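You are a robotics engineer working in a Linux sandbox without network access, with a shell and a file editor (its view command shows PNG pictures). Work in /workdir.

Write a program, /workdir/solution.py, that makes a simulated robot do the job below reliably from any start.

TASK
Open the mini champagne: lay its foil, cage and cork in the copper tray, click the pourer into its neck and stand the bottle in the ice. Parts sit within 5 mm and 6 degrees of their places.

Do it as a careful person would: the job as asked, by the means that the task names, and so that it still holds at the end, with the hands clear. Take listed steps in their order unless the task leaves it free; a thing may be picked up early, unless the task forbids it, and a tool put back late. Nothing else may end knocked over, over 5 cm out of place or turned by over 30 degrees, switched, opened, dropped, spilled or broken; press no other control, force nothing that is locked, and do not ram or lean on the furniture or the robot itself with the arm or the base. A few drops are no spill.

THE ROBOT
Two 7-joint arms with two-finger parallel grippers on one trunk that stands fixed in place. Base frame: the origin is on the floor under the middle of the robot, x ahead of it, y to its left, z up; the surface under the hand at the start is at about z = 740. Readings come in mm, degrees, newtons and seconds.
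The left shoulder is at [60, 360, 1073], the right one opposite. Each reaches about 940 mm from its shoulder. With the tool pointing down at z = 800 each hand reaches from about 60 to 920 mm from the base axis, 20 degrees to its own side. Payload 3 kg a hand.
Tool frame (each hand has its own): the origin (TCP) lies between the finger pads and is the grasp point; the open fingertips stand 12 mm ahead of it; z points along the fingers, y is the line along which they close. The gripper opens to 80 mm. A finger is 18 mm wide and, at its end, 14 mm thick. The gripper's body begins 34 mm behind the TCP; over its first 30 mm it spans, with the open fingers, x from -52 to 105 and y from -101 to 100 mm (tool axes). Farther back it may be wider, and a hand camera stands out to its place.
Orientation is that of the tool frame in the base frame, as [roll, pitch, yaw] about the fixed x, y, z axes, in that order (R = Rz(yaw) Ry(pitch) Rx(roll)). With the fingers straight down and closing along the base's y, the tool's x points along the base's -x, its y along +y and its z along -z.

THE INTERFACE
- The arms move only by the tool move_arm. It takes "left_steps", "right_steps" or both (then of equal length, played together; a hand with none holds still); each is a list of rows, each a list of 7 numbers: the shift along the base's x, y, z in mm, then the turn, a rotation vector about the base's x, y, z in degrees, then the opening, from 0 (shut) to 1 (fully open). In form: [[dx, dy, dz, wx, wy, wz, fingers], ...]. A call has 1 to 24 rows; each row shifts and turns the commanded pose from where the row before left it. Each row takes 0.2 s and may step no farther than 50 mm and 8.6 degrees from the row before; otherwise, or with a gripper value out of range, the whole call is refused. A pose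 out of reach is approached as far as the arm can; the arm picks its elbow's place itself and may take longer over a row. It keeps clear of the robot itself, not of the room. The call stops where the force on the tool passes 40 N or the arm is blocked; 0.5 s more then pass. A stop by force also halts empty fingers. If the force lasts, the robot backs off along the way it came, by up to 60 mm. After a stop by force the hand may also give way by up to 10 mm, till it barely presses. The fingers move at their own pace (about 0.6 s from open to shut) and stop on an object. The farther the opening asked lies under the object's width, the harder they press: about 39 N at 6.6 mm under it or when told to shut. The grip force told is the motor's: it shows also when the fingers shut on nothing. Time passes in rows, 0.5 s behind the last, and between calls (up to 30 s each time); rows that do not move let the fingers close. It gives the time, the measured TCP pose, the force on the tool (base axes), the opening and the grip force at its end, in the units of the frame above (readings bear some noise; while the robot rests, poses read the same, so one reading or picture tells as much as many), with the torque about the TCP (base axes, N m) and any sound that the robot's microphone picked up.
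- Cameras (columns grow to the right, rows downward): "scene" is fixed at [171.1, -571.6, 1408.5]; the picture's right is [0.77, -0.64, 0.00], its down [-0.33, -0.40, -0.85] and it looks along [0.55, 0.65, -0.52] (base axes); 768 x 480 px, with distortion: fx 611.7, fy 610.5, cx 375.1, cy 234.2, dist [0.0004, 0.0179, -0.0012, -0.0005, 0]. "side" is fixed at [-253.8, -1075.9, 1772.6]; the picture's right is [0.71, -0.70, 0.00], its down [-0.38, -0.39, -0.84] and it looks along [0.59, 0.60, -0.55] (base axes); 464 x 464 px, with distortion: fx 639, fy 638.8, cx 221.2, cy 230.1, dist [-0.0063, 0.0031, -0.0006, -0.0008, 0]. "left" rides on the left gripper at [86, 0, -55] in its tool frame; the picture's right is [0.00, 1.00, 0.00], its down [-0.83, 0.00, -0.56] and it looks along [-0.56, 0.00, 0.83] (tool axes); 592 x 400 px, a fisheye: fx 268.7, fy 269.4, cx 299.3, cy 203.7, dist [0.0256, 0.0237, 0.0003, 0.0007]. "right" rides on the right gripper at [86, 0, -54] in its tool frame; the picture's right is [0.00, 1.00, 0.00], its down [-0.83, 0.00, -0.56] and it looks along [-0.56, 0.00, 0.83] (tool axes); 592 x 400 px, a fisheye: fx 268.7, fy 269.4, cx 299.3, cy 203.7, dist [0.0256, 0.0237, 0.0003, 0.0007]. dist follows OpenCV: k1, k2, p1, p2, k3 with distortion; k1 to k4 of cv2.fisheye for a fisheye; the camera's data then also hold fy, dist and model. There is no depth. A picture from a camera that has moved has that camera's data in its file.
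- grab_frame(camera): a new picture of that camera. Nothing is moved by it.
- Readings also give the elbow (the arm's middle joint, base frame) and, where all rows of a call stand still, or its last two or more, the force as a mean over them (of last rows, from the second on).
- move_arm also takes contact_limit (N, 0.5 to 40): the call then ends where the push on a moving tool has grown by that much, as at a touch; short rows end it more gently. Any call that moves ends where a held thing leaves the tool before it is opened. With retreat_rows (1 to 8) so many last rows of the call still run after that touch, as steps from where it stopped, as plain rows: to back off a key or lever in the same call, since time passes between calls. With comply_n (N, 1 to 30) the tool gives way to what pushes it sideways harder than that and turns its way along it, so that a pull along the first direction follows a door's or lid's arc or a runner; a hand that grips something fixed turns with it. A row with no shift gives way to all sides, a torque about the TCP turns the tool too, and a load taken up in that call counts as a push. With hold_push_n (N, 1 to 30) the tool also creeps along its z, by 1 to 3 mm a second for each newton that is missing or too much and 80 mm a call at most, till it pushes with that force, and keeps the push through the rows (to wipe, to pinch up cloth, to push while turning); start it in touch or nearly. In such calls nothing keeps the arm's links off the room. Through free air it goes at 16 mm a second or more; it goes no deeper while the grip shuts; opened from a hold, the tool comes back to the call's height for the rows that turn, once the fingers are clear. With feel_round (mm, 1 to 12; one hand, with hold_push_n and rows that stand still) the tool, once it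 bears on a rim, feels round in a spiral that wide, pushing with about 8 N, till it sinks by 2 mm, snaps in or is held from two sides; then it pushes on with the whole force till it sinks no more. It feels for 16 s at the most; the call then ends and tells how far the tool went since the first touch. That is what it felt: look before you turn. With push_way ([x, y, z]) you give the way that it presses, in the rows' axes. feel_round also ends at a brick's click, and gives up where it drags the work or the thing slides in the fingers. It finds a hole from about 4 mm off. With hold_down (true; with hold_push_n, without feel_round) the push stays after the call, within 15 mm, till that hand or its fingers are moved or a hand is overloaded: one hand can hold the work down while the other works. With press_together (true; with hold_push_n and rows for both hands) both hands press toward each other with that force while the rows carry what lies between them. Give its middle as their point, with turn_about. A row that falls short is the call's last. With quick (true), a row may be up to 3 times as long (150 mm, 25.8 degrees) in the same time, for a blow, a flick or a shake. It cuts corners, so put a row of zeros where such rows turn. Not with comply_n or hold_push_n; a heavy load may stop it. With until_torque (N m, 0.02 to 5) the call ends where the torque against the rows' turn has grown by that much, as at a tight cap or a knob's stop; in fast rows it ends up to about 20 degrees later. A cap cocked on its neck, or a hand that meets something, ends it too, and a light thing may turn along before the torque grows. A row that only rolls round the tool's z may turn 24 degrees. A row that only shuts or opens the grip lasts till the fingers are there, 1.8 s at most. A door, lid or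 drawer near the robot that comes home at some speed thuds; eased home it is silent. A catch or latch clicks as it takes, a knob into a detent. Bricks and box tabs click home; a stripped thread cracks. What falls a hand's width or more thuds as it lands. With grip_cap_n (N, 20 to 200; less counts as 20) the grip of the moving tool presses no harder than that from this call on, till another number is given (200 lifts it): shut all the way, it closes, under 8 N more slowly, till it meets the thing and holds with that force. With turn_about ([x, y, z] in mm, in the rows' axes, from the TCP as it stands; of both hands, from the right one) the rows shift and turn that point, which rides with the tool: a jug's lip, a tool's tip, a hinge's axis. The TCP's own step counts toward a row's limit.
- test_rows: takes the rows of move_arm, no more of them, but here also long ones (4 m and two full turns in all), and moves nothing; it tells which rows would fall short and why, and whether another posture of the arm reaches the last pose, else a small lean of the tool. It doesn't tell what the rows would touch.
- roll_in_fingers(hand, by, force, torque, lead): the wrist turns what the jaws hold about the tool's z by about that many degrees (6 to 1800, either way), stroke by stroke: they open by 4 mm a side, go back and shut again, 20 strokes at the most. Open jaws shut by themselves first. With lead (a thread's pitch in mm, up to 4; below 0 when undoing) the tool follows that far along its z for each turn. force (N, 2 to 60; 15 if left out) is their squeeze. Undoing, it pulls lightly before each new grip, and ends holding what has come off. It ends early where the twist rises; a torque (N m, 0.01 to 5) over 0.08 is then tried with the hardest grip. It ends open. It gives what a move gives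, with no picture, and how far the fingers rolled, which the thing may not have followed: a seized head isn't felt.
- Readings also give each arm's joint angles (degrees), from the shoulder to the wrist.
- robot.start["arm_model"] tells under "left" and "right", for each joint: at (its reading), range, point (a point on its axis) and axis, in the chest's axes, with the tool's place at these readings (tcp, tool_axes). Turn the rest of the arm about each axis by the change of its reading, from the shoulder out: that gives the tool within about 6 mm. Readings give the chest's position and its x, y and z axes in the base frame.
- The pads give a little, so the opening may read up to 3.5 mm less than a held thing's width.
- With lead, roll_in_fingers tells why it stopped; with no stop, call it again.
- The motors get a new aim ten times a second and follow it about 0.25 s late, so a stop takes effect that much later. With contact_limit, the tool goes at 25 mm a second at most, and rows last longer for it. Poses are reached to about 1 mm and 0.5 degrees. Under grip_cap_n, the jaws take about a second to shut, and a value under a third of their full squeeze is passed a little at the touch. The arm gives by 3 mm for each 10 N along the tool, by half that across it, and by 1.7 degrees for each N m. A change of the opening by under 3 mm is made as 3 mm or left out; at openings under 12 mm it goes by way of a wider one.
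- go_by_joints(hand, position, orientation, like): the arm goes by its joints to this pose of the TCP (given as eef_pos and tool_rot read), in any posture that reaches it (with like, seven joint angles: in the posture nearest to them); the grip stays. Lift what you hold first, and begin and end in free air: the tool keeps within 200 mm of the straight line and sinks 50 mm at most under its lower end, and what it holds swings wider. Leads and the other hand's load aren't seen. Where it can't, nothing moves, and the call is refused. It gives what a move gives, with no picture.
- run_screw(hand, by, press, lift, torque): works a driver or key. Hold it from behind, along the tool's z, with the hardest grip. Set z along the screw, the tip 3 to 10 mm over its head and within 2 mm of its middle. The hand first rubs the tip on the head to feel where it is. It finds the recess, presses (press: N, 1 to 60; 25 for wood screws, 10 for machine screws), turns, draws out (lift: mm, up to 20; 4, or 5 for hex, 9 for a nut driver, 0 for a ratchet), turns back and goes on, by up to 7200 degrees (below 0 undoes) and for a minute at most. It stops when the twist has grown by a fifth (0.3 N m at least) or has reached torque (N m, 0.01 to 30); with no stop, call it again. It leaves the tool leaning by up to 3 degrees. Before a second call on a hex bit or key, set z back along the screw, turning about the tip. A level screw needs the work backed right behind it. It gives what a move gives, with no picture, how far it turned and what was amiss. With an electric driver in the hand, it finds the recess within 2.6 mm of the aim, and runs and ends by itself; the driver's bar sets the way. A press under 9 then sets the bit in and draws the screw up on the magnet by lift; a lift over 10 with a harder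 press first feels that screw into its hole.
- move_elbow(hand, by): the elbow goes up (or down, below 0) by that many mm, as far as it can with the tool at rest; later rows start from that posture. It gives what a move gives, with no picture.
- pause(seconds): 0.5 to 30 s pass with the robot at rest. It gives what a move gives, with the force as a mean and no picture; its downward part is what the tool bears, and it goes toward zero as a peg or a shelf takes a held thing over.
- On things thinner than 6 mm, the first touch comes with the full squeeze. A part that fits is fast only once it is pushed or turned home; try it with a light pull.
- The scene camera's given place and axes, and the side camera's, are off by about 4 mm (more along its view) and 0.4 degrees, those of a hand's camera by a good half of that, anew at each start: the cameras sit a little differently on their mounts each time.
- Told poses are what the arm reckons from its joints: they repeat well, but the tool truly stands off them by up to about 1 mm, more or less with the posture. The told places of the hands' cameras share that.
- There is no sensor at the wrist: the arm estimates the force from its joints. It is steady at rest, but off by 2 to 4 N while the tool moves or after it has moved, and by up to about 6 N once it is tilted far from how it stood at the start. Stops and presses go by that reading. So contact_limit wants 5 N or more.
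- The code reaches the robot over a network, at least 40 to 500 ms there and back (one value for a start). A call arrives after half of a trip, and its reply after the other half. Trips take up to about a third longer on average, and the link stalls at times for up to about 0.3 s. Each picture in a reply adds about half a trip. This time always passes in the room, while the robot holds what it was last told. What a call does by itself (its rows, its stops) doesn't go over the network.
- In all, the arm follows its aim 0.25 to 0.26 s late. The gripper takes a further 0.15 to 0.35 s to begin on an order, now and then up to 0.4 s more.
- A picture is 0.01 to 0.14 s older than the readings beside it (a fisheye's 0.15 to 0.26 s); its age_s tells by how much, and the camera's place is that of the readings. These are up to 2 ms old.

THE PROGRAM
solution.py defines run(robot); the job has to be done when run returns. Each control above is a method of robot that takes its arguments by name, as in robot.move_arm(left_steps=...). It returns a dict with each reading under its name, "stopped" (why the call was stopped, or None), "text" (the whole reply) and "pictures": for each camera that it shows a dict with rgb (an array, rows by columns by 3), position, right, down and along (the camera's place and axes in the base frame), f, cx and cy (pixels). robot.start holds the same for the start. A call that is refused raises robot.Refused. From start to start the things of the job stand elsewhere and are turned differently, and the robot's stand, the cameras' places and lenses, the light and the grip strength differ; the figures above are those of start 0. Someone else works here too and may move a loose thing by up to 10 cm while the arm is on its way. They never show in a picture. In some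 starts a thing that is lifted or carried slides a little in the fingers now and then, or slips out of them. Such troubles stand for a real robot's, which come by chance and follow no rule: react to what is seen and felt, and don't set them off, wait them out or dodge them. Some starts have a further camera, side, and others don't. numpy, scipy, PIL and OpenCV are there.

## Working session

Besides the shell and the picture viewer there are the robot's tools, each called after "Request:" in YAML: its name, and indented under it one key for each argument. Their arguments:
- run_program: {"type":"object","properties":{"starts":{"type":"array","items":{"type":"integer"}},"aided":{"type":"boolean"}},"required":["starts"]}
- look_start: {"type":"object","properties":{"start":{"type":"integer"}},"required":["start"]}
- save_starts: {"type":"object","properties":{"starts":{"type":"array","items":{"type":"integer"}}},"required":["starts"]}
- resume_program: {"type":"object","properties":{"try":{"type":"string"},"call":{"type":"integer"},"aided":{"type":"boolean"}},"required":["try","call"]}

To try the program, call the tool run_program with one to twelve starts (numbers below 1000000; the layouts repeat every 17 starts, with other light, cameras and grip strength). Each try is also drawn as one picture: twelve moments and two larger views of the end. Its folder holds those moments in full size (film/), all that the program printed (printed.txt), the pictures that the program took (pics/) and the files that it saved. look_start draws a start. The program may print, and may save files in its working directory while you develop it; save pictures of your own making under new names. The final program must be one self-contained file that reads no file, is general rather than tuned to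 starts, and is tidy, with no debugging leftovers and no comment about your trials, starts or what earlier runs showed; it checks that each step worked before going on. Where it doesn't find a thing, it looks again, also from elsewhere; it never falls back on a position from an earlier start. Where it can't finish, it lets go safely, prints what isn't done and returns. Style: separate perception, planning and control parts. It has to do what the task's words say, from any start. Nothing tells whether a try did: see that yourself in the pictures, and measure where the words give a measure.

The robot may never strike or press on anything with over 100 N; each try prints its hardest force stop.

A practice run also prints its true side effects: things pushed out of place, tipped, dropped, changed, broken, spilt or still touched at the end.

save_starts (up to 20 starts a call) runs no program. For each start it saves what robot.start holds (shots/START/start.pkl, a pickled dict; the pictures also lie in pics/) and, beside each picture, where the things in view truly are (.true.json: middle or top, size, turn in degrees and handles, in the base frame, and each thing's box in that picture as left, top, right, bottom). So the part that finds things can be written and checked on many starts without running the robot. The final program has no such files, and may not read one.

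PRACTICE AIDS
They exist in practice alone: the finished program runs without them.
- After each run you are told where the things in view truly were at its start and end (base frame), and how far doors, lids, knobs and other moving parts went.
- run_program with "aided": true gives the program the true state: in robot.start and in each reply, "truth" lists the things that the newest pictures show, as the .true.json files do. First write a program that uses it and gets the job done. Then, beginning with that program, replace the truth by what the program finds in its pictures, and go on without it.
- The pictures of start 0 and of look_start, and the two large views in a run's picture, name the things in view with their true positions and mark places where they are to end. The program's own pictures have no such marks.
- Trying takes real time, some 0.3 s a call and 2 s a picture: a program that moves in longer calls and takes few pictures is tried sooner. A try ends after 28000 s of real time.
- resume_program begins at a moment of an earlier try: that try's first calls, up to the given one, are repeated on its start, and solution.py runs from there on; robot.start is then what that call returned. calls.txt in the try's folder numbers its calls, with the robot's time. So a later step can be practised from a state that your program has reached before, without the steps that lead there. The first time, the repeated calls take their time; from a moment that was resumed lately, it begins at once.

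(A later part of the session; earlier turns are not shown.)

Request:
run_program:
  starts: [122,130,116,132,133,134,135,136]
  aided: true

```text
start 122: the program ran to its end; ended at 538 s after 254 calls; force stops 0; side effects: none; picture: runs/055_start122/film.png
truly, at the start (base frame, mm): chiller tray middle [751.0, -59.0, 788.0], turned -176.0 degrees; mini champagne bottle middle [621.0, 134.0, 835.0], turned -165.0 degrees; gold foil middle [621.0, 134.0, 932.0], turned -165.0 degrees; copper pourer middle [585.0, -40.0, 777.0], turned -90.0 degrees
truly, at the end (base frame, mm): chiller tray middle [751.0, -59.0, 788.0], turned -176.0 degrees; mini champagne bottle middle [807.0, -56.0, 851.0], turned -172.0 degrees; gold foil middle [714.0, -96.0, 765.0], turned -179.0 degrees; wire cage middle [658.0, -91.0, 761.0], turned -176.0 degrees; small cork middle [685.0, -30.0, 761.0], turned -82.0 degrees; copper pourer middle [807.0, -56.0, 962.0], turned -91.0 degrees
The job is done.
calls 253 pictures 39 cpu 95s time 538s
rss 392
SCORE foil 0.8/z765/t0 cage 0.4/z761/t0 cork 1.9/z761/t180 bottle 1.4/z851/t0 yaws 0 4 pourer z962

start 130: the program ran to its end; ended at 525 s after 214 calls; force stops 0; side effects: none; picture: runs/055_start130/film.png
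truly, at the start (base frame, mm): chiller tray middle [766.0, -71.0, 788.0], turned -95.0 degrees; mini champagne bottle middle [669.0, 194.0, 835.0], turned -52.0 degrees; gold foil middle [669.0, 194.0, 932.0], turned -52.0 degrees; copper pourer middle [585.0, -40.0, 777.0], turned -90.0 degrees
truly, at the end (base frame, mm): chiller tray middle [766.0, -71.0, 788.0], turned -95.0 degrees; mini champagne bottle middle [771.0, -17.0, 851.0], turned -93.0 degrees; gold foil middle [798.0, -114.0, 765.0], turned -75.0 degrees; wire cage middle [783.0, -167.0, 761.0], turned -97.0 degrees; small cork middle [726.0, -132.0, 761.0], turned -51.0 degrees; copper pourer middle [771.0, -17.0, 962.0], turned -125.0 degrees
The job is done.
calls 213 pictures 31 cpu 73s time 524s
rss 370
SCORE foil 0.6/z765/t0 cage 0.9/z761/t0 cork 0.9/z761/t180 bottle 0.8/z851/t0 yaws -2 2 pourer z962

start 116: the program ran to its end; ended at 652 s after 260 calls; force stops 0; side effects: none; picture: runs/055_start116/film.png
truly, at the start (base frame, mm): chiller tray middle [798.0, -154.0, 788.0], turned -82.0 degrees; mini champagne bottle middle [730.0, 74.0, 835.0], turned -167.0 degrees; gold foil middle [730.0, 74.0, 932.0], turned -167.0 degrees; copper pourer middle [585.0, -40.0, 777.0], turned -90.0 degrees
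truly, at the end (base frame, mm): chiller tray middle [798.0, -154.0, 788.0], turned -82.0 degrees; mini champagne bottle middle [790.0, -97.0, 851.0], turned -80.0 degrees; gold foil middle [837.0, -189.0, 765.0], turned 143.0 degrees; wire cage middle [835.0, -243.0, 761.0], turned -83.0 degrees; small cork middle [617.0, -50.0, 752.0], turned 162.0 degrees; copper pourer middle [790.0, -97.0, 962.0], turned -8.0 degrees
Trying again, since the right arm was stopped: stopped in row 24 (right hand): the held thing left the tool; the commanded pose is now the measured one.
Stopped, since these are not in their places: cork. Not done: see that the parts are in place; move the hands clear.
calls 259 pictures 48 cpu 200s time 651s
rss 430
SCORE foil 1.3/z765/t0 cage 1.9/z761/t0 cork 232.7/z752/t76 bottle 2.6/z851/t0 yaws -1 2 pourer z962

start 132: the program ran to its end; ended at 474 s after 253 calls; force stops 0; side effects: none; picture: runs/055_start132/film.png
truly, at the start (base frame, mm): chiller tray middle [821.0, -152.0, 788.0], turned 88.0 degrees; mini champagne bottle middle [774.0, 129.0, 835.0], turned -166.0 degrees; gold foil middle [774.0, 129.0, 932.0], turned -166.0 degrees; copper pourer middle [685.0, -90.0, 777.0], turned -90.0 degrees
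truly, at the end (base frame, mm): chiller tray middle [798.0, -195.0, 788.0], turned 87.0 degrees; mini champagne bottle middle [796.0, -251.0, 851.0], turned 91.0 degrees; gold foil middle [764.0, -151.0, 765.0], turned 179.0 degrees; wire cage middle [777.0, -98.0, 761.0], turned 88.0 degrees; small cork middle [836.0, -131.0, 761.0], turned -50.0 degrees; copper pourer middle [796.0, -251.0, 962.0], turned 177.0 degrees
The job is done.
calls 252 pictures 38 cpu 96s time 474s
rss 386
SCORE foil 2.5/z765/t0 cage 1.3/z761/t0 cork 1.0/z761/t180 bottle 1.4/z851/t0 yaws 1 4 pourer z962

start 133: the program ran to its end; ended at 500 s after 238 calls; force stops 0; side effects: none; picture: runs/055_start133/film.png
truly, at the start (base frame, mm): chiller tray middle [798.0, -154.0, 788.0], turned -82.0 degrees; mini champagne bottle middle [730.0, 74.0, 835.0], turned -167.0 degrees; gold foil middle [730.0, 74.0, 932.0], turned -167.0 degrees; copper pourer middle [585.0, -40.0, 777.0], turned -90.0 degrees
truly, at the end (base frame, mm): chiller tray middle [798.0, -154.0, 788.0], turned -82.0 degrees; mini champagne bottle middle [788.0, -99.0, 851.0], turned -76.0 degrees; gold foil middle [838.0, -189.0, 765.0], turned 140.0 degrees; wire cage middle [837.0, -242.0, 761.0], turned -82.0 degrees; small cork middle [773.0, -223.0, 761.0], turned -37.0 degrees; copper pourer middle [788.0, -99.0, 962.0], turned 2.0 degrees
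The job is done.
calls 237 pictures 38 cpu 67s time 499s
rss 384
SCORE foil 0.3/z765/t0 cage 2.8/z761/t0 cork 0.7/z761/t180 bottle 2.4/z851/t0 yaws 0 6 pourer z962

start 134: the program ran to its end; ended at 451 s after 238 calls; force stops 0; side effects: none; picture: runs/055_start134/film.png
truly, at the start (base frame, mm): chiller tray middle [795.0, -60.0, 788.0], turned 107.0 degrees; mini champagne bottle middle [686.0, 188.0, 835.0], turned -129.0 degrees; gold foil middle [686.0, 188.0, 932.0], turned -129.0 degrees; copper pourer middle [585.0, -40.0, 777.0], turned -90.0 degrees
truly, at the end (base frame, mm): chiller tray middle [795.0, -60.0, 788.0], turned 107.0 degrees; mini champagne bottle middle [812.0, -113.0, 851.0], turned 105.0 degrees; gold foil middle [749.0, -31.0, 765.0], turned -159.0 degrees; copper pourer middle [812.0, -113.0, 962.0], turned 164.0 degrees
The job is done.
calls 237 pictures 33 cpu 70s time 450s
rss 381
SCORE foil 1.3/z765/t0 cage 1.8/z761/t0 cork 1.7/z761/t180 bottle 1.0/z851/t0 yaws -2 -2 pourer z962

start 135: the program ran to its end; ended at 580 s after 316 calls; force stops 0; side effects: none; picture: runs/055_start135/film.png
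truly, at the start (base frame, mm): chiller tray middle [772.0, -69.0, 788.0], turned 58.0 degrees; mini champagne bottle middle [771.0, 153.0, 835.0], turned 82.0 degrees; gold foil middle [771.0, 153.0, 932.0], turned 82.0 degrees; copper pourer middle [585.0, -40.0, 777.0], turned -90.0 degrees
truly, at the end (base frame, mm): chiller tray middle [730.0, -83.0, 788.0], turned 81.0 degrees; mini champagne bottle middle [722.0, -135.0, 851.0], turned 78.0 degrees; gold foil middle [701.0, -35.0, 765.0], turned 40.0 degrees; wire cage middle [721.0, 13.0, 761.0], turned 81.0 degrees; small cork middle [777.0, -24.0, 761.0], turned 105.0 degrees; copper pourer middle [722.0, -135.0, 962.0], turned -87.0 degrees
The job is done.
calls 315 pictures 46 cpu 112s time 580s
rss 442
SCORE foil 3.1/z765/t0 cage 1.9/z761/t0 cork 2.3/z761/t180 bottle 2.4/z851/t0 yaws 0 -3 pourer z962

start 136: the program ran to its end; ended at 525 s after 265 calls; force stops 0; side effects: none; picture: runs/055_start136/film.png
truly, at the start (base frame, mm): chiller tray middle [744.0, -154.0, 788.0], turned -72.0 degrees; mini champagne bottle middle [650.0, 150.0, 835.0], turned 150.0 degrees; gold foil middle [650.0, 150.0, 932.0], turned 150.0 degrees; copper pourer middle [585.0, -40.0, 777.0], turned -90.0 degrees
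truly, at the end (base frame, mm): chiller tray middle [744.0, -154.0, 788.0], turned -72.0 degrees; mini champagne bottle middle [728.0, -102.0, 851.0], turned -70.0 degrees; gold foil middle [791.0, -182.0, 765.0], turned 122.0 degrees; wire cage middle [799.0, -235.0, 761.0], turned -72.0 degrees; small cork middle [732.0, -227.0, 761.0], turned 148.0 degrees; copper pourer middle [728.0, -102.0, 962.0], turned 68.0 degrees
The job is done.
calls 264 pictures 41 cpu 79s time 524s
rss 381
SCORE foil 1.6/z765/t0 cage 2.5/z761/t0 cork 1.3/z761/t180 bottle 1.0/z851/t0 yaws 0 2 pourer z962
```

```bash
cd /workdir; wc -l src/*; cat lg.sh; ./lg.sh 055_start116 | tail -80 | cut -c1-200
```

```text
   126 src/a_base.py
   184 src/b_kit.py
   628 src/c_see.py
   696 src/d_plan.py
   215 src/e_control.py
   411 src/f_job.py
  2260 total
#!/bin/bash
# lg.sh RUN [from_line] : condensed log without plain moves
f=$(ls -d /workdir/runs/$1* | head -1)/log.txt
tail -n +${2:-1} $f | grep -v "picture\|journey \[\|delivery [0-9]" | grep -v "^  #.*\] *$" | grep -v "^  #.*dq[0-9] *$" | sed 's/ z\[[^]]*\]//; s/array//g; s/; the commanded pose.*one//; s/ q\[[^]]*\]//; s/(.\..s)$//; s/the force on the tool changed by as much as was asked/touch/; s/  */ /g' | cut -c1-170
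 confirm tray True [ 797.1 -153.4 740. ] y-82.0 ERR [ -0.9 0.6 -48. ] yaw 0.0 tilt 0.0/0 
 confirm foil True [ 835.3 -189.6 744. ] y147.7 ERR [-1.7 -0.6 0. ] yaw 4.7 tilt 0.0/0 
 confirm cage True [ 834.8 -242.6 744. ] y-82.0 ERR [-0.2 0.4 0.5] yaw 1.0 tilt 0.0/0 
 confirm cork True [605.4 -63.8 748.4] y57.4 ERR [-2.1 -0.4 0.6] yaw -104.6 tilt 76.0/76 
 misplacement foil 1.7 views 3 
 misplacement cage 2.4 views 3 
 misplacement cork 236.6 views 3 
 find cork False 
 find cork True [605.5 -63.5 748.4] y57.7 ERR [-2.1 0.1 0.6] yaw -104.3 tilt 76.0/76 
 misplacement cork 237.0 views 2 
 approach raised NoWay('there is no way to take the cork') (23.1s)
 confirm tray True [ 796.7 -154.1 740. ] y-82.3 ERR [ -1.3 -0.1 -48. ] yaw -0.3 tilt 0.0/0 
 confirm foil True [ 834.6 -190. 744. ] y147.7 ERR [-2.4 -1. 0. ] yaw 4.7 tilt 0.0/0 
 confirm cage True [ 833.1 -243.3 744. ] y-82.0 ERR [-1.9 -0.3 0.5] yaw 1.0 tilt 0.0/0 
 confirm cork True [605.4 -63.7 748.4] y57.2 ERR [-2.1 -0.3 0.6] yaw -104.8 tilt 76.0/76 
 misplacement foil 2.4 views 3 
 misplacement cage 2.0 views 3 
 misplacement cork 236.7 views 3 
 find cork False 
 find cork True [606.1 -63.7 748.4] y60.2 ERR [-1.9 0.1 0.6] yaw -101.8 tilt 76.0/76 
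 misplacement cork 237.3 views 2 
 label_is_clear False 
 confirm bottle True [577.3 118.6 739.1] y-168.0 ERR [-1.7 -1.2 -0.9] yaw -3.0 tilt 0.2/0 
 label_is_clear True 
 label_is_clear True 
 confirm bottle True [577.5 118.4 739.5] y-168.0 ERR [-1.4 -0.8 -0.5] yaw -3.0 tilt 0.5/0 
 approach bottle cost 1.4 pick [577.7 119.7 905.5] h-98 t-52 l-0 anchor None 
 !! bottle MOVED by [-1. 1. 25.] now [578. 121. 860.] yaw -165.0 tilt 0
 !! pourer MOVED by [-1. 1. 25.] now [578. 121. 971.] yaw -94.0 tilt 0
 carry [577.3 118.6 906. ] h-32 t-53 l0 
 #191 469s r 20 {'contact_limit': 5} [577.6 118.9 906. ] h-32 t-53 l0 F[ 1. 1.5 -5.9] w29.2/34 stopped in row 20 (right hand): touch; the commanded pose now lies on the r
 lower -0.0 
 confirm bottle True [576.5 120.3 740. ] y-102.3 ERR [-1.2 -1.4 -0. ] yaw -3.3 tilt 0.2/0 
 label_is_clear False 
 confirm bottle True [576.9 120.2 739.2] y-101.3 ERR [-1.1 -1.3 -0.8] yaw -2.3 tilt 0.2/0 
 label_is_clear True 
 label_is_clear True 
 confirm bottle True [576.7 120.3 739.2] y-101.3 ERR [-1.3 -1.2 -0.8] yaw -2.3 tilt 0.3/0 
 approach bottle cost 0.7 pick [576.6 121.1 905.2] h-101 t-52 l0 anchor tray 
 !! pourer MOVED by [-2. 0. 0.] now [576. 122. 946.] yaw -28.0 tilt 0
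 !! bottle MOVED by [-1. 0. 25.] now [577. 122. 860.] yaw -99.0 tilt 0
 !! pourer MOVED by [ 0. 0. 25.] now [576. 122. 971.] yaw -28.0 tilt 0
 confirm tray True [ 796.5 -154.1 740. ] y-82.2 ERR [ -1.5 -0.1 -48. ] yaw -0.2 tilt 0.0/0 
 carry [789.1 -99.6 922. ] h-82 t-52 l0 
 lower -0.2 
 confirm bottle True [788.7 -97.8 756. ] y-82.1 ERR [-1.2 -0.5 -0. ] yaw -2.1 tilt 0.2/0 
 misplacement bottle 1.6 views 1 
 confirm tray True [ 796.5 -154.2 740. ] y-82.2 ERR [ -1.5 -0.2 -48. ] yaw -0.2 tilt 0.0/0 
 confirm foil True [ 834.7 -189.9 744. ] y147.7 ERR [-2.3 -0.9 0. ] yaw 4.7 tilt 0.0/0 
 confirm cage True [ 833.1 -243.4 744. ] y-82.0 ERR [-1.9 -0.4 0.5] yaw 1.0 tilt 0.0/0 
 confirm cork True [605.8 -63.8 748.4] y59.3 ERR [-1.9 -0.2 0.6] yaw -102.7 tilt 76.0/76 
 misplacement foil 2.3 views 3 
 misplacement cage 1.9 views 3 
 misplacement cork 237.1 views 3 
 find cork False 
 find cork True [606. -63.8 748.4] y61.1 ERR [-2. -0. 0.6] yaw -100.9 tilt 76.0/76 
 misplacement cork 237.4 views 2 
 approach raised NoWay('there is no way to take the cork') (24.2s)
 confirm tray True [ 796.5 -154.1 740. ] y-82.2 ERR [ -1.5 -0.1 -48. ] yaw -0.2 tilt 0.0/0 
 confirm foil True [ 834.8 -190. 744. ] y147.7 ERR [-2.2 -1. 0. ] yaw 4.7 tilt 0.0/0 
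 confirm cage True [ 833.3 -243.5 744. ] y-82.0 ERR [-1.7 -0.5 0.5] yaw 1.0 tilt 0.0/0 
 confirm cork True [606. -64. 748.4] y60.6 ERR [-1.9 -0.3 0.6] yaw -101.4 tilt 76.0/76 
 misplacement foil 2.2 views 3 
 misplacement cage 1.9 views 3 
 misplacement cork 237.0 views 3 
 find cork False 
 find cork True [605.9 -63.7 748.4] y61.5 ERR [-1.9 0. 0.6] yaw -100.5 tilt 76.0/76 
 misplacement cork 237.4 views 2 
 approach raised NoWay('there is no way to take the cork') (23.4s)
 confirm tray True [ 796.7 -154.1 740. ] y-82.3 ERR [ -1.3 -0.1 -48. ] yaw -0.3 tilt 0.0/0 
 confirm foil True [ 834.8 -189.9 744. ] y147.7 ERR [-2.2 -0.9 0. ] yaw 4.7 tilt 0.0/0 
 confirm cage True [ 833.2 -243.3 744. ] y-82.0 ERR [-1.8 -0.3 0.5] yaw 1.0 tilt 0.0/0 
 confirm cork True [605.8 -63.8 748.4] y60.8 ERR [-1.9 -0.3 0.6] yaw -101.2 tilt 76.0/76 
 misplacement foil 2.2 views 3 
 misplacement cage 2.0 views 3 
 misplacement cork 237.0 views 3 
 find cork False 
 find cork True [605.9 -63.7 748.4] y59.8 ERR [-1.8 -0.1 0.6] yaw -102.2 tilt 76.0/76 
 misplacement cork 237.2 views 2 
SCORE foil 1.3/z765/t0 cage 1.9/z761/t0 cork 232.7/z752/t76 bottle 2.6/z851/t0 yaws -1 2 pourer z962
```

```bash
cd /workdir; cat src/f_job.py
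```

```text
# ======================================================================================
# The job
# ======================================================================================

MOST_MOVES = 10     # for one thing, with all regrips and second tries
WELL_PLACED, STILL_PLACED, IN_THE_WELL = 3.2, 4.2, 12.0     # the well in the ice centres the bottle by itself
SURVEY_POINTS = np.array([(x, y, TABLE) for x, y in ((650, 0), (400, -50), (650, -300), (650, 220), (850, -100), (400, -330), (400, 200))])
ASLANT = unit(RING + 1.7 * UP)
SIDESTEPS = 130 * towards(np.arange(0.0, 360.0, 45.0))
PARKED = Pose((540, -390, 1080), hand_frame(35, 0))


def persevere(step, tries=3):
    """Runs a step, again after a setback."""
    for _ in range(tries - 1):
        try:
            return step()
        except Setback as setback:
            print(f'Trying again, since {setback}.')
    return step()


class Job:
    """The left hand holds the bottle; the right hand fetches and places everything."""

    def __init__(self, robot):
        self.rig, self.scene = Rig(robot), Scene()
        self.left, self.right = Hand(self.rig, 'left'), Hand(self.rig, 'right')
        self.slips = Counter()

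    def steps(self):
        return [('find the bottle, the pourer and the tray', self.survey),
                ('bring the tray within reach', self.draw_tray_near),
                ('take hold of the bottle', self.hold_bottle),
                ('lay the foil in the tray', lambda: self.lay(FOIL)),
                ('lay the cage in the tray', lambda: self.lay(CAGE)),
                ('lay the cork in the tray', lambda: self.lay(CORK)),
                ('click the pourer into the neck', self.fit_pourer),
                ('put right what has been moved in the tray', self.review_parts),
                ('stand the bottle in the ice', self.chill_bottle),
                ('see that the pourer still holds', self.secure_pourer),
                ('see that the parts are in place', self.check_tray),
                ('move the hands clear', self.park)]

    # Getting about

    def other(self, hand):
        return self.right if hand is self.left else self.left

    def planner(self, hand, *without):
        return Planner(hand.arm, self.scene.solids(*without) + self.other(hand).solids(), self.scene.poses)

    def spots(self, hand, thing):
        return staging_spots(self.scene, thing, hand.tool.at if hand.load else self.scene.pose(thing).at,
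                             hand.arm.shoulder, self.planner(hand, thing).solids)

    def travel(self, hand, posture):
        try:
            for leg in self.planner(hand).journey(hand.joints, posture, hand.opening):
                if isinstance(leg, list):
                    hand.move(leg)
                else:
                    hand.swing(leg)
        except (NoWay, Setback) as trouble:
            hand.arm.shunned.append(posture)
            with suppress(Setback):
                self.withdraw(hand)
            raise Setback(trouble) from trouble

    def park(self):
        self.travel(self.right, self.right.arm.solve(PARKED[None])[0][0])

    def withdraw(self, hand):
        hand.move(self.planner(hand).retreat(hand.joints, hand.opening))

    # Looking

    def look(self, hand):
        return hand.look().behind(self.other(hand).solids() + (hand.load.solids(hand.tool) if hand.load else []))

    def spot(self, thing, view):
        """Whether the view shows the thing at its known place or, if it is large enough to tell, anywhere else."""
        if thing in self.scene.poses and self.scene.confirm(thing, view):
            return True
        return thing not in SMALL and self.scene.find(thing, [view])

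    def search(self, thing, focus=None, fronts=UP[None]):
        """Looks for a thing from one place after another, first round where it was last seen. Returns the view that shows it."""
        outlooks, views = [(point, 450, UP[None]) for point in SURVEY_POINTS], []
        if thing in self.scene.poses:
            focus = self.scene.poses[thing].at + 30 * UP if focus is None else focus
            outlooks[:0] = [(focus, 230, ASLANT) if thing in SMALL else (focus, 300, fronts)] * 3
        for target, distance, fronts in outlooks:
            try:
                self.travel(self.right, self.planner(self.right).lookout(target, distance, [view.eye for view in views], fronts))
            except (NoWay, Setback):
                continue
            views.append(self.look(self.right))
            found = self.scene.find(thing, views[-4:]) if thing in SMALL else self.spot(thing, views[-1])
            if TRAY in self.scene.poses:
                self.scene.map_table(views[-1])
            if found:
                return views[-1]
        raise NoWay(f'the {thing.name} is nowhere to be seen')

    def locate(self, thing, view):
        if not self.spot(thing, view):
            self.search(thing)

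    def is_placed(self, thing):
        """Whether a thing that was just seen is in its place. In doubt, it is looked at from other sides."""
        sure, limit = (IN_THE_WELL, IN_THE_WELL) if thing is BOTTLE else (WELL_PLACED, STILL_PLACED)
        if self.scene.misplacement(thing) < sure:
            return True
        self.search(thing)
        return self.scene.misplacement(thing) < limit

    def read_label(self):
        """Looks squarely at an edge of the bottle's label, which tells how the bottle and its cage are turned."""
        for _ in range(3):
            if not self.scene.label_is_clear():
                self.search(BOTTLE, fronts=towards(self.scene.pose(BOTTLE).yaw + np.array(LABEL_EDGES)))

    def survey(self):
        for hand in (self.left, self.right):
            hand.calibrate()
        views = [self.look(self.left), self.look(self.right)]
        self.park()
        views.append(self.look(self.right))
        for thing in (TRAY, LEAFLET, STAND, BOTTLE):
            if not self.scene.find(thing, views):
                self.search(thing)
        for view in views:
            self.scene.map_table(view)

    # Picking and placing

    def approach(self, hand, thing, plan):
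        """Brings the hand before a thing, and returns the transfer that `plan` makes for where it is seen from there."""
        for _ in range(4):
            transfer, expected = plan(), self.scene.pose(thing)
            if transfer is None:
                raise NoWay(f'there is no way to take the {thing.name}')
            hand.open(transfer.load.grip.opening)
            self.travel(hand, transfer.posture)
            self.locate(self.scene.whole(thing), self.look(hand))
            pick = self.scene.pose(thing) @ transfer.load.held.inverse()
            if self.scene.pose(thing).near(expected, 5, 8) and hand.tool.near(backed(pick, transfer.load.grip.standoff), 25, 12):
                return replace(transfer, pick=pick)
        raise Setback(f'the {thing.name} is not where it was seen before')

    def pick_up(self, hand, thing, transfer):
        load, grip = replace(transfer.load, base=self.scene.bases.get(thing)), transfer.load.grip
        waiting = backed(transfer.pick, grip.standoff)
        hand.settle(waiting)
        if hand.feel_to(transfer.pick):
            hand.move_to(waiting, 12)
            raise Setback(f'the fingers met something on their way to the {thing.name}')
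        width = width_across(load.shape, load.held.inverse().at[2])
        if load.base or not grip.light:
            hand.set_fingers(0, grip_cap_n=grip.squeezes[min(self.slips[thing], len(grip.squeezes) - 1)])
        else:
            hand.grip_lightly(width)
        there = hand.holding and fits_between(width, hand.width)
        if there and not self.pull_off(hand, load, width):
            self.slips[thing] += 1
            hand.leave(grip)
            raise Setback(f'the {thing.name} did not come along with the fingers')
        hand.load = load
        self.scene.take(thing)
        if not there:
            hand.set_fingers(grip.opening)
            raise Setback(f'the {thing.name} is not between the fingers')

    def pull_off(self, hand, load, width):
        """Lifts a thing off its seat. One that would be crushed is let drop back once it is loose, and is taken again lightly."""
        pick = hand.tool
        if load.base and load.grip.light:
            if not hand.loosen():
                return False
            hand.set_fingers(load.grip.opening)
            hand.move_to(pick, 5)
            hand.grip_lightly(width)
        return hand.lift(pick.shifted(load.grip.lift * UP))

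    def watch(self, hand, thing):
        """Looks at a thing past the load: from where the hand is, or else from a little aside."""
        start, view = hand.tool, self.look(hand)
        steps = sorted(SIDESTEPS, key=lambda step: -self.scene.share_shown(thing, view, step))
        missed = False
        for path in chain([[]], islice(self.planner(hand).sidesteps(hand.joints, start, hand.load, steps), 3)):
            if path:
                hand.move(path)
                view = self.look(hand)
                hand.move_to(start)
            if self.scene.in_sight(thing, view):
                if self.spot(thing, view):
                    return
                missed = True
        if missed:
            raise Setback(f'the {thing.name} is not to be seen')

    def check_load(self, hand):
        """Feels how the load sits in the fingers. A cage may also have rolled in them, which its wires show."""
        if not hand.holding:
            raise Setback(f'the {hand.load.shape.name} has slipped out of the fingers')
        hand.load = load = hand.load.slid(hand.width)
        if load.shape is CAGE:
            twist = cage_twist(hand.tool @ load.held, hand.look())
            hand.load = replace(load, held=load.held @ Pose(axes=about(UP, twist)))

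    def carry(self, hand, goal):
        """Brings the load to above its goal, and returns the tool's pose for letting it go."""
        for _ in range(4):
            place, path = self.planner(hand).delivery(hand.joints, hand.tool, hand.load, goal)
            hand.move(path)
            if goal.anchor:
                self.watch(hand, goal.anchor)
            self.check_load(hand)
            release = self.scene.poses.get(goal.anchor, Pose()) @ place @ hand.load.held.inverse()
            if hand.tool.near(release.shifted(goal.rise * UP), 6, 3.5):
                hand.settle(release.shifted(goal.rise * UP))
                return release
        raise Setback(f'the {hand.load.shape.name} does not come to rest above its place')

    def carry_towards(self, hand, thing, aim, goal):
        """Carries the load to its aim or, if there is no way there, to the table. Returns which, and the pose for letting it go."""
        with suppress(NoWay):
            return aim, self.carry(hand, aim)
        load, spots = hand.load, self.spots(hand, thing)
        for stop in stopovers(self.planner(hand), load.shape, hand.tool @ load.held, load.grip, goal, spots):
            with suppress(NoWay):
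                return stop, self.carry(hand, stop)
        stop = rest_goal(load.shape, spots)
        return stop, self.carry(hand, stop)

    def let_go(self, hand, thing):
        load = hand.load
        self.scene.put(thing, self.scene.settled(load.shape, hand.tool @ load.held))
        hand.leave(load.grip)

    def put_down(self, hand, thing, release):
        hand.set_down(release)
        self.let_go(hand, thing)
        self.locate(thing, self.look(hand))

    def recover(self, hand, thing):
        """After a setback: lifts a load that is still held clear, or looks for one that is lost."""
        if hand.holding:
            hand.feel_to(hand.tool.shifted(15 * UP))
        elif hand.load:
            base = hand.load.base
            self.let_go(hand, thing)
            try:
                self.locate(thing, self.look(hand))
            except NoWay:
                if not base:
                    raise
                self.scene.seat(thing, base)    # it may have fallen back; the next grip will tell

    def handle(self, hand, thing, goals, plan, finish):
        """Takes a thing to its goal, with regrips and second tries, until `finish` reports that it is in place."""
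        hops = 0
        for _ in range(MOST_MOVES):
            try:
                if not hand.load:
                    goal = goals(hops)
                    transfer = self.approach(hand, thing, lambda: plan(goal))
                    aim = transfer.goal
                    self.pick_up(hand, thing, transfer)
                aim, release = self.carry_towards(hand, thing, aim, goal)
                hops += 1
                if aim is not goal:
                    self.put_down(hand, thing, release)
                elif finish(release):
                    return
            except Setback as setback:
                print(f'Trying again, since {setback}.')
                self.recover(hand, thing)
        raise NoWay(f'the {thing.name} does not get to its place')

    def fetch(self, thing, goals, finish):
        def plan(goal):
            if thing in (CAGE, BOTTLE) and self.scene.whole(thing) is BOTTLE:
                self.read_label()
            return plan_transfer(self.planner(self.right, thing), self.scene.shape(thing), self.scene.pose(thing),
                                 GRIPS[thing], goal, self.spots(self.right, thing))

        self.handle(self.right, thing, goals, plan, finish)

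    def slide_tray(self, transfer, place):
        """Slides the tray over the table by its bucket."""
        hand, held = self.right, transfer.load.held
        hand.settle(backed(transfer.pick, 40))
        if not hand.feel_to(transfer.pick):
            hand.set_fingers(0, grip_cap_n=WALL_GRIP.squeezes[0])
        if hand.holding:
            hand.follow(sweep(hand.tool, place @ held.inverse(), shift=4, angle=2))
            self.scene.put(TRAY, self.scene.settled(TRAY, hand.tool @ held))
        hand.leave(WALL_GRIP)
        self.locate(TRAY, self.look(hand))

    # The steps

    def draw_tray_near(self):
        hand, scene = self.right, self.scene
        place = tray_in_reach(scene, hand.arm)
        for _ in range(4):
            expected = scene.pose(TRAY)
            if place is None or expected.near(place, 4, 3):
                break
            transfer = self.approach(hand, TRAY, lambda: self.planner(hand, TRAY).tow(scene.pose(TRAY), place))
            if scene.pose(TRAY).near(expected, 12, 6):
                self.slide_tray(transfer, place)
            else:
                place = tray_in_reach(scene, hand.arm)
        self.park()

    def hold_bottle(self):
        hand = self.left

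        def plan(goal):
            return self.planner(hand, BOTTLE).transfer(self.scene.shape(BOTTLE), self.scene.pose(BOTTLE), BODY_GRIP, goal)

        def finish(release):
            if hand.set_down(release) > 3:      # it has slid or tipped in the fingers
                self.let_go(hand, BOTTLE)
                return False
            for opening in (hand.width + 6, 0):     # lets it settle flat on the table
                hand.set_fingers(opening)
            self.check_load(hand)
            self.scene.put(BOTTLE, self.scene.settled(BOTTLE, hand.tool @ hand.load.held))
            return True

        self.handle(hand, BOTTLE, lambda _: work_goal(self.scene, self.right.arm.shoulder), plan, finish)

    def lay(self, thing):
        def finish(release):
            self.put_down(self.right, thing, release)
            return self.is_placed(thing)

        try:
            self.fetch(thing, lambda hops: tray_goal(thing, keep_yaw=thing in (CAGE, BOTTLE) and hops < 4), finish)
        except NoWay:
            if thing is BOTTLE or thing not in self.scene.poses:    # a part that lies somewhere does not hold up the rest
                raise

    def fit_pourer(self):
        def finish(release):
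            short = self.right.lower(release.shifted(2 * UP))
            if short > SLIDE or (short > 12 and not self.right.feel_round()):
                raise Setback('the pourer did not find the neck')
            if not self.right.press_home():
                raise Setback('the pourer did not click')
            self.let_go(self.right, POURER)
            self.scene.seat(POURER, BOTTLE)
            return True

        self.fetch(POURER, lambda _: NECK_GOAL, finish)

    def secure_pourer(self):
        if self.rig.sounds.rfind('pop') > self.rig.sounds.rfind('snap'):
            self.fit_pourer()

    def review_parts(self):
        """Puts right the parts that are not in their places, and returns those that still are not."""
        for tries_left in (2, 1, 0):
            view = self.search(TRAY, (self.scene.pose(TRAY) @ IN_TRAY[FOIL]).at)
            for part in PARTS:
                self.locate(part, view)
            astray = [part for part in PARTS if not self.is_placed(part)]
            if not (astray and tries_left):
                return astray
            for part in astray:
                self.lay(part)

    def check_tray(self):
        if astray := self.review_parts():
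            raise NoWay(f'these are not in their places: {", ".join(part.name for part in astray)}')

    def chill_bottle(self):
        if self.left.load:
            self.let_go(self.left, BOTTLE)
            self.withdraw(self.left)
        self.lay(BOTTLE)

    def give_up(self):
        """Stands whatever is held on the table, and moves the hands clear."""
        for hand in (self.right, self.left):
            with suppress(NoWay, Setback):
                if hand.holding and hand is self.right:
                    hand.set_down(self.carry(hand, rest_goal(hand.load.shape, self.spots(hand, hand.load.shape))))
            with suppress(NoWay, Setback):
                if hand.holding:
                    hand.feel_to(hand.tool.shifted(UP * (TABLE - hand.tool.at[2])), 2)
                    hand.leave(hand.load.grip)
                self.withdraw(hand)


def run(robot):
    job = Job(robot)
    steps = job.steps()
    for index, (_, step) in enumerate(steps):
        try:
            persevere(step)
        except (NoWay, Setback) as trouble:
            job.give_up()
            print(f'Stopped, since {trouble}. Not done: {"; ".join(name for name, _ in steps[index:])}.')
            return
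    print('The job is done.')
```

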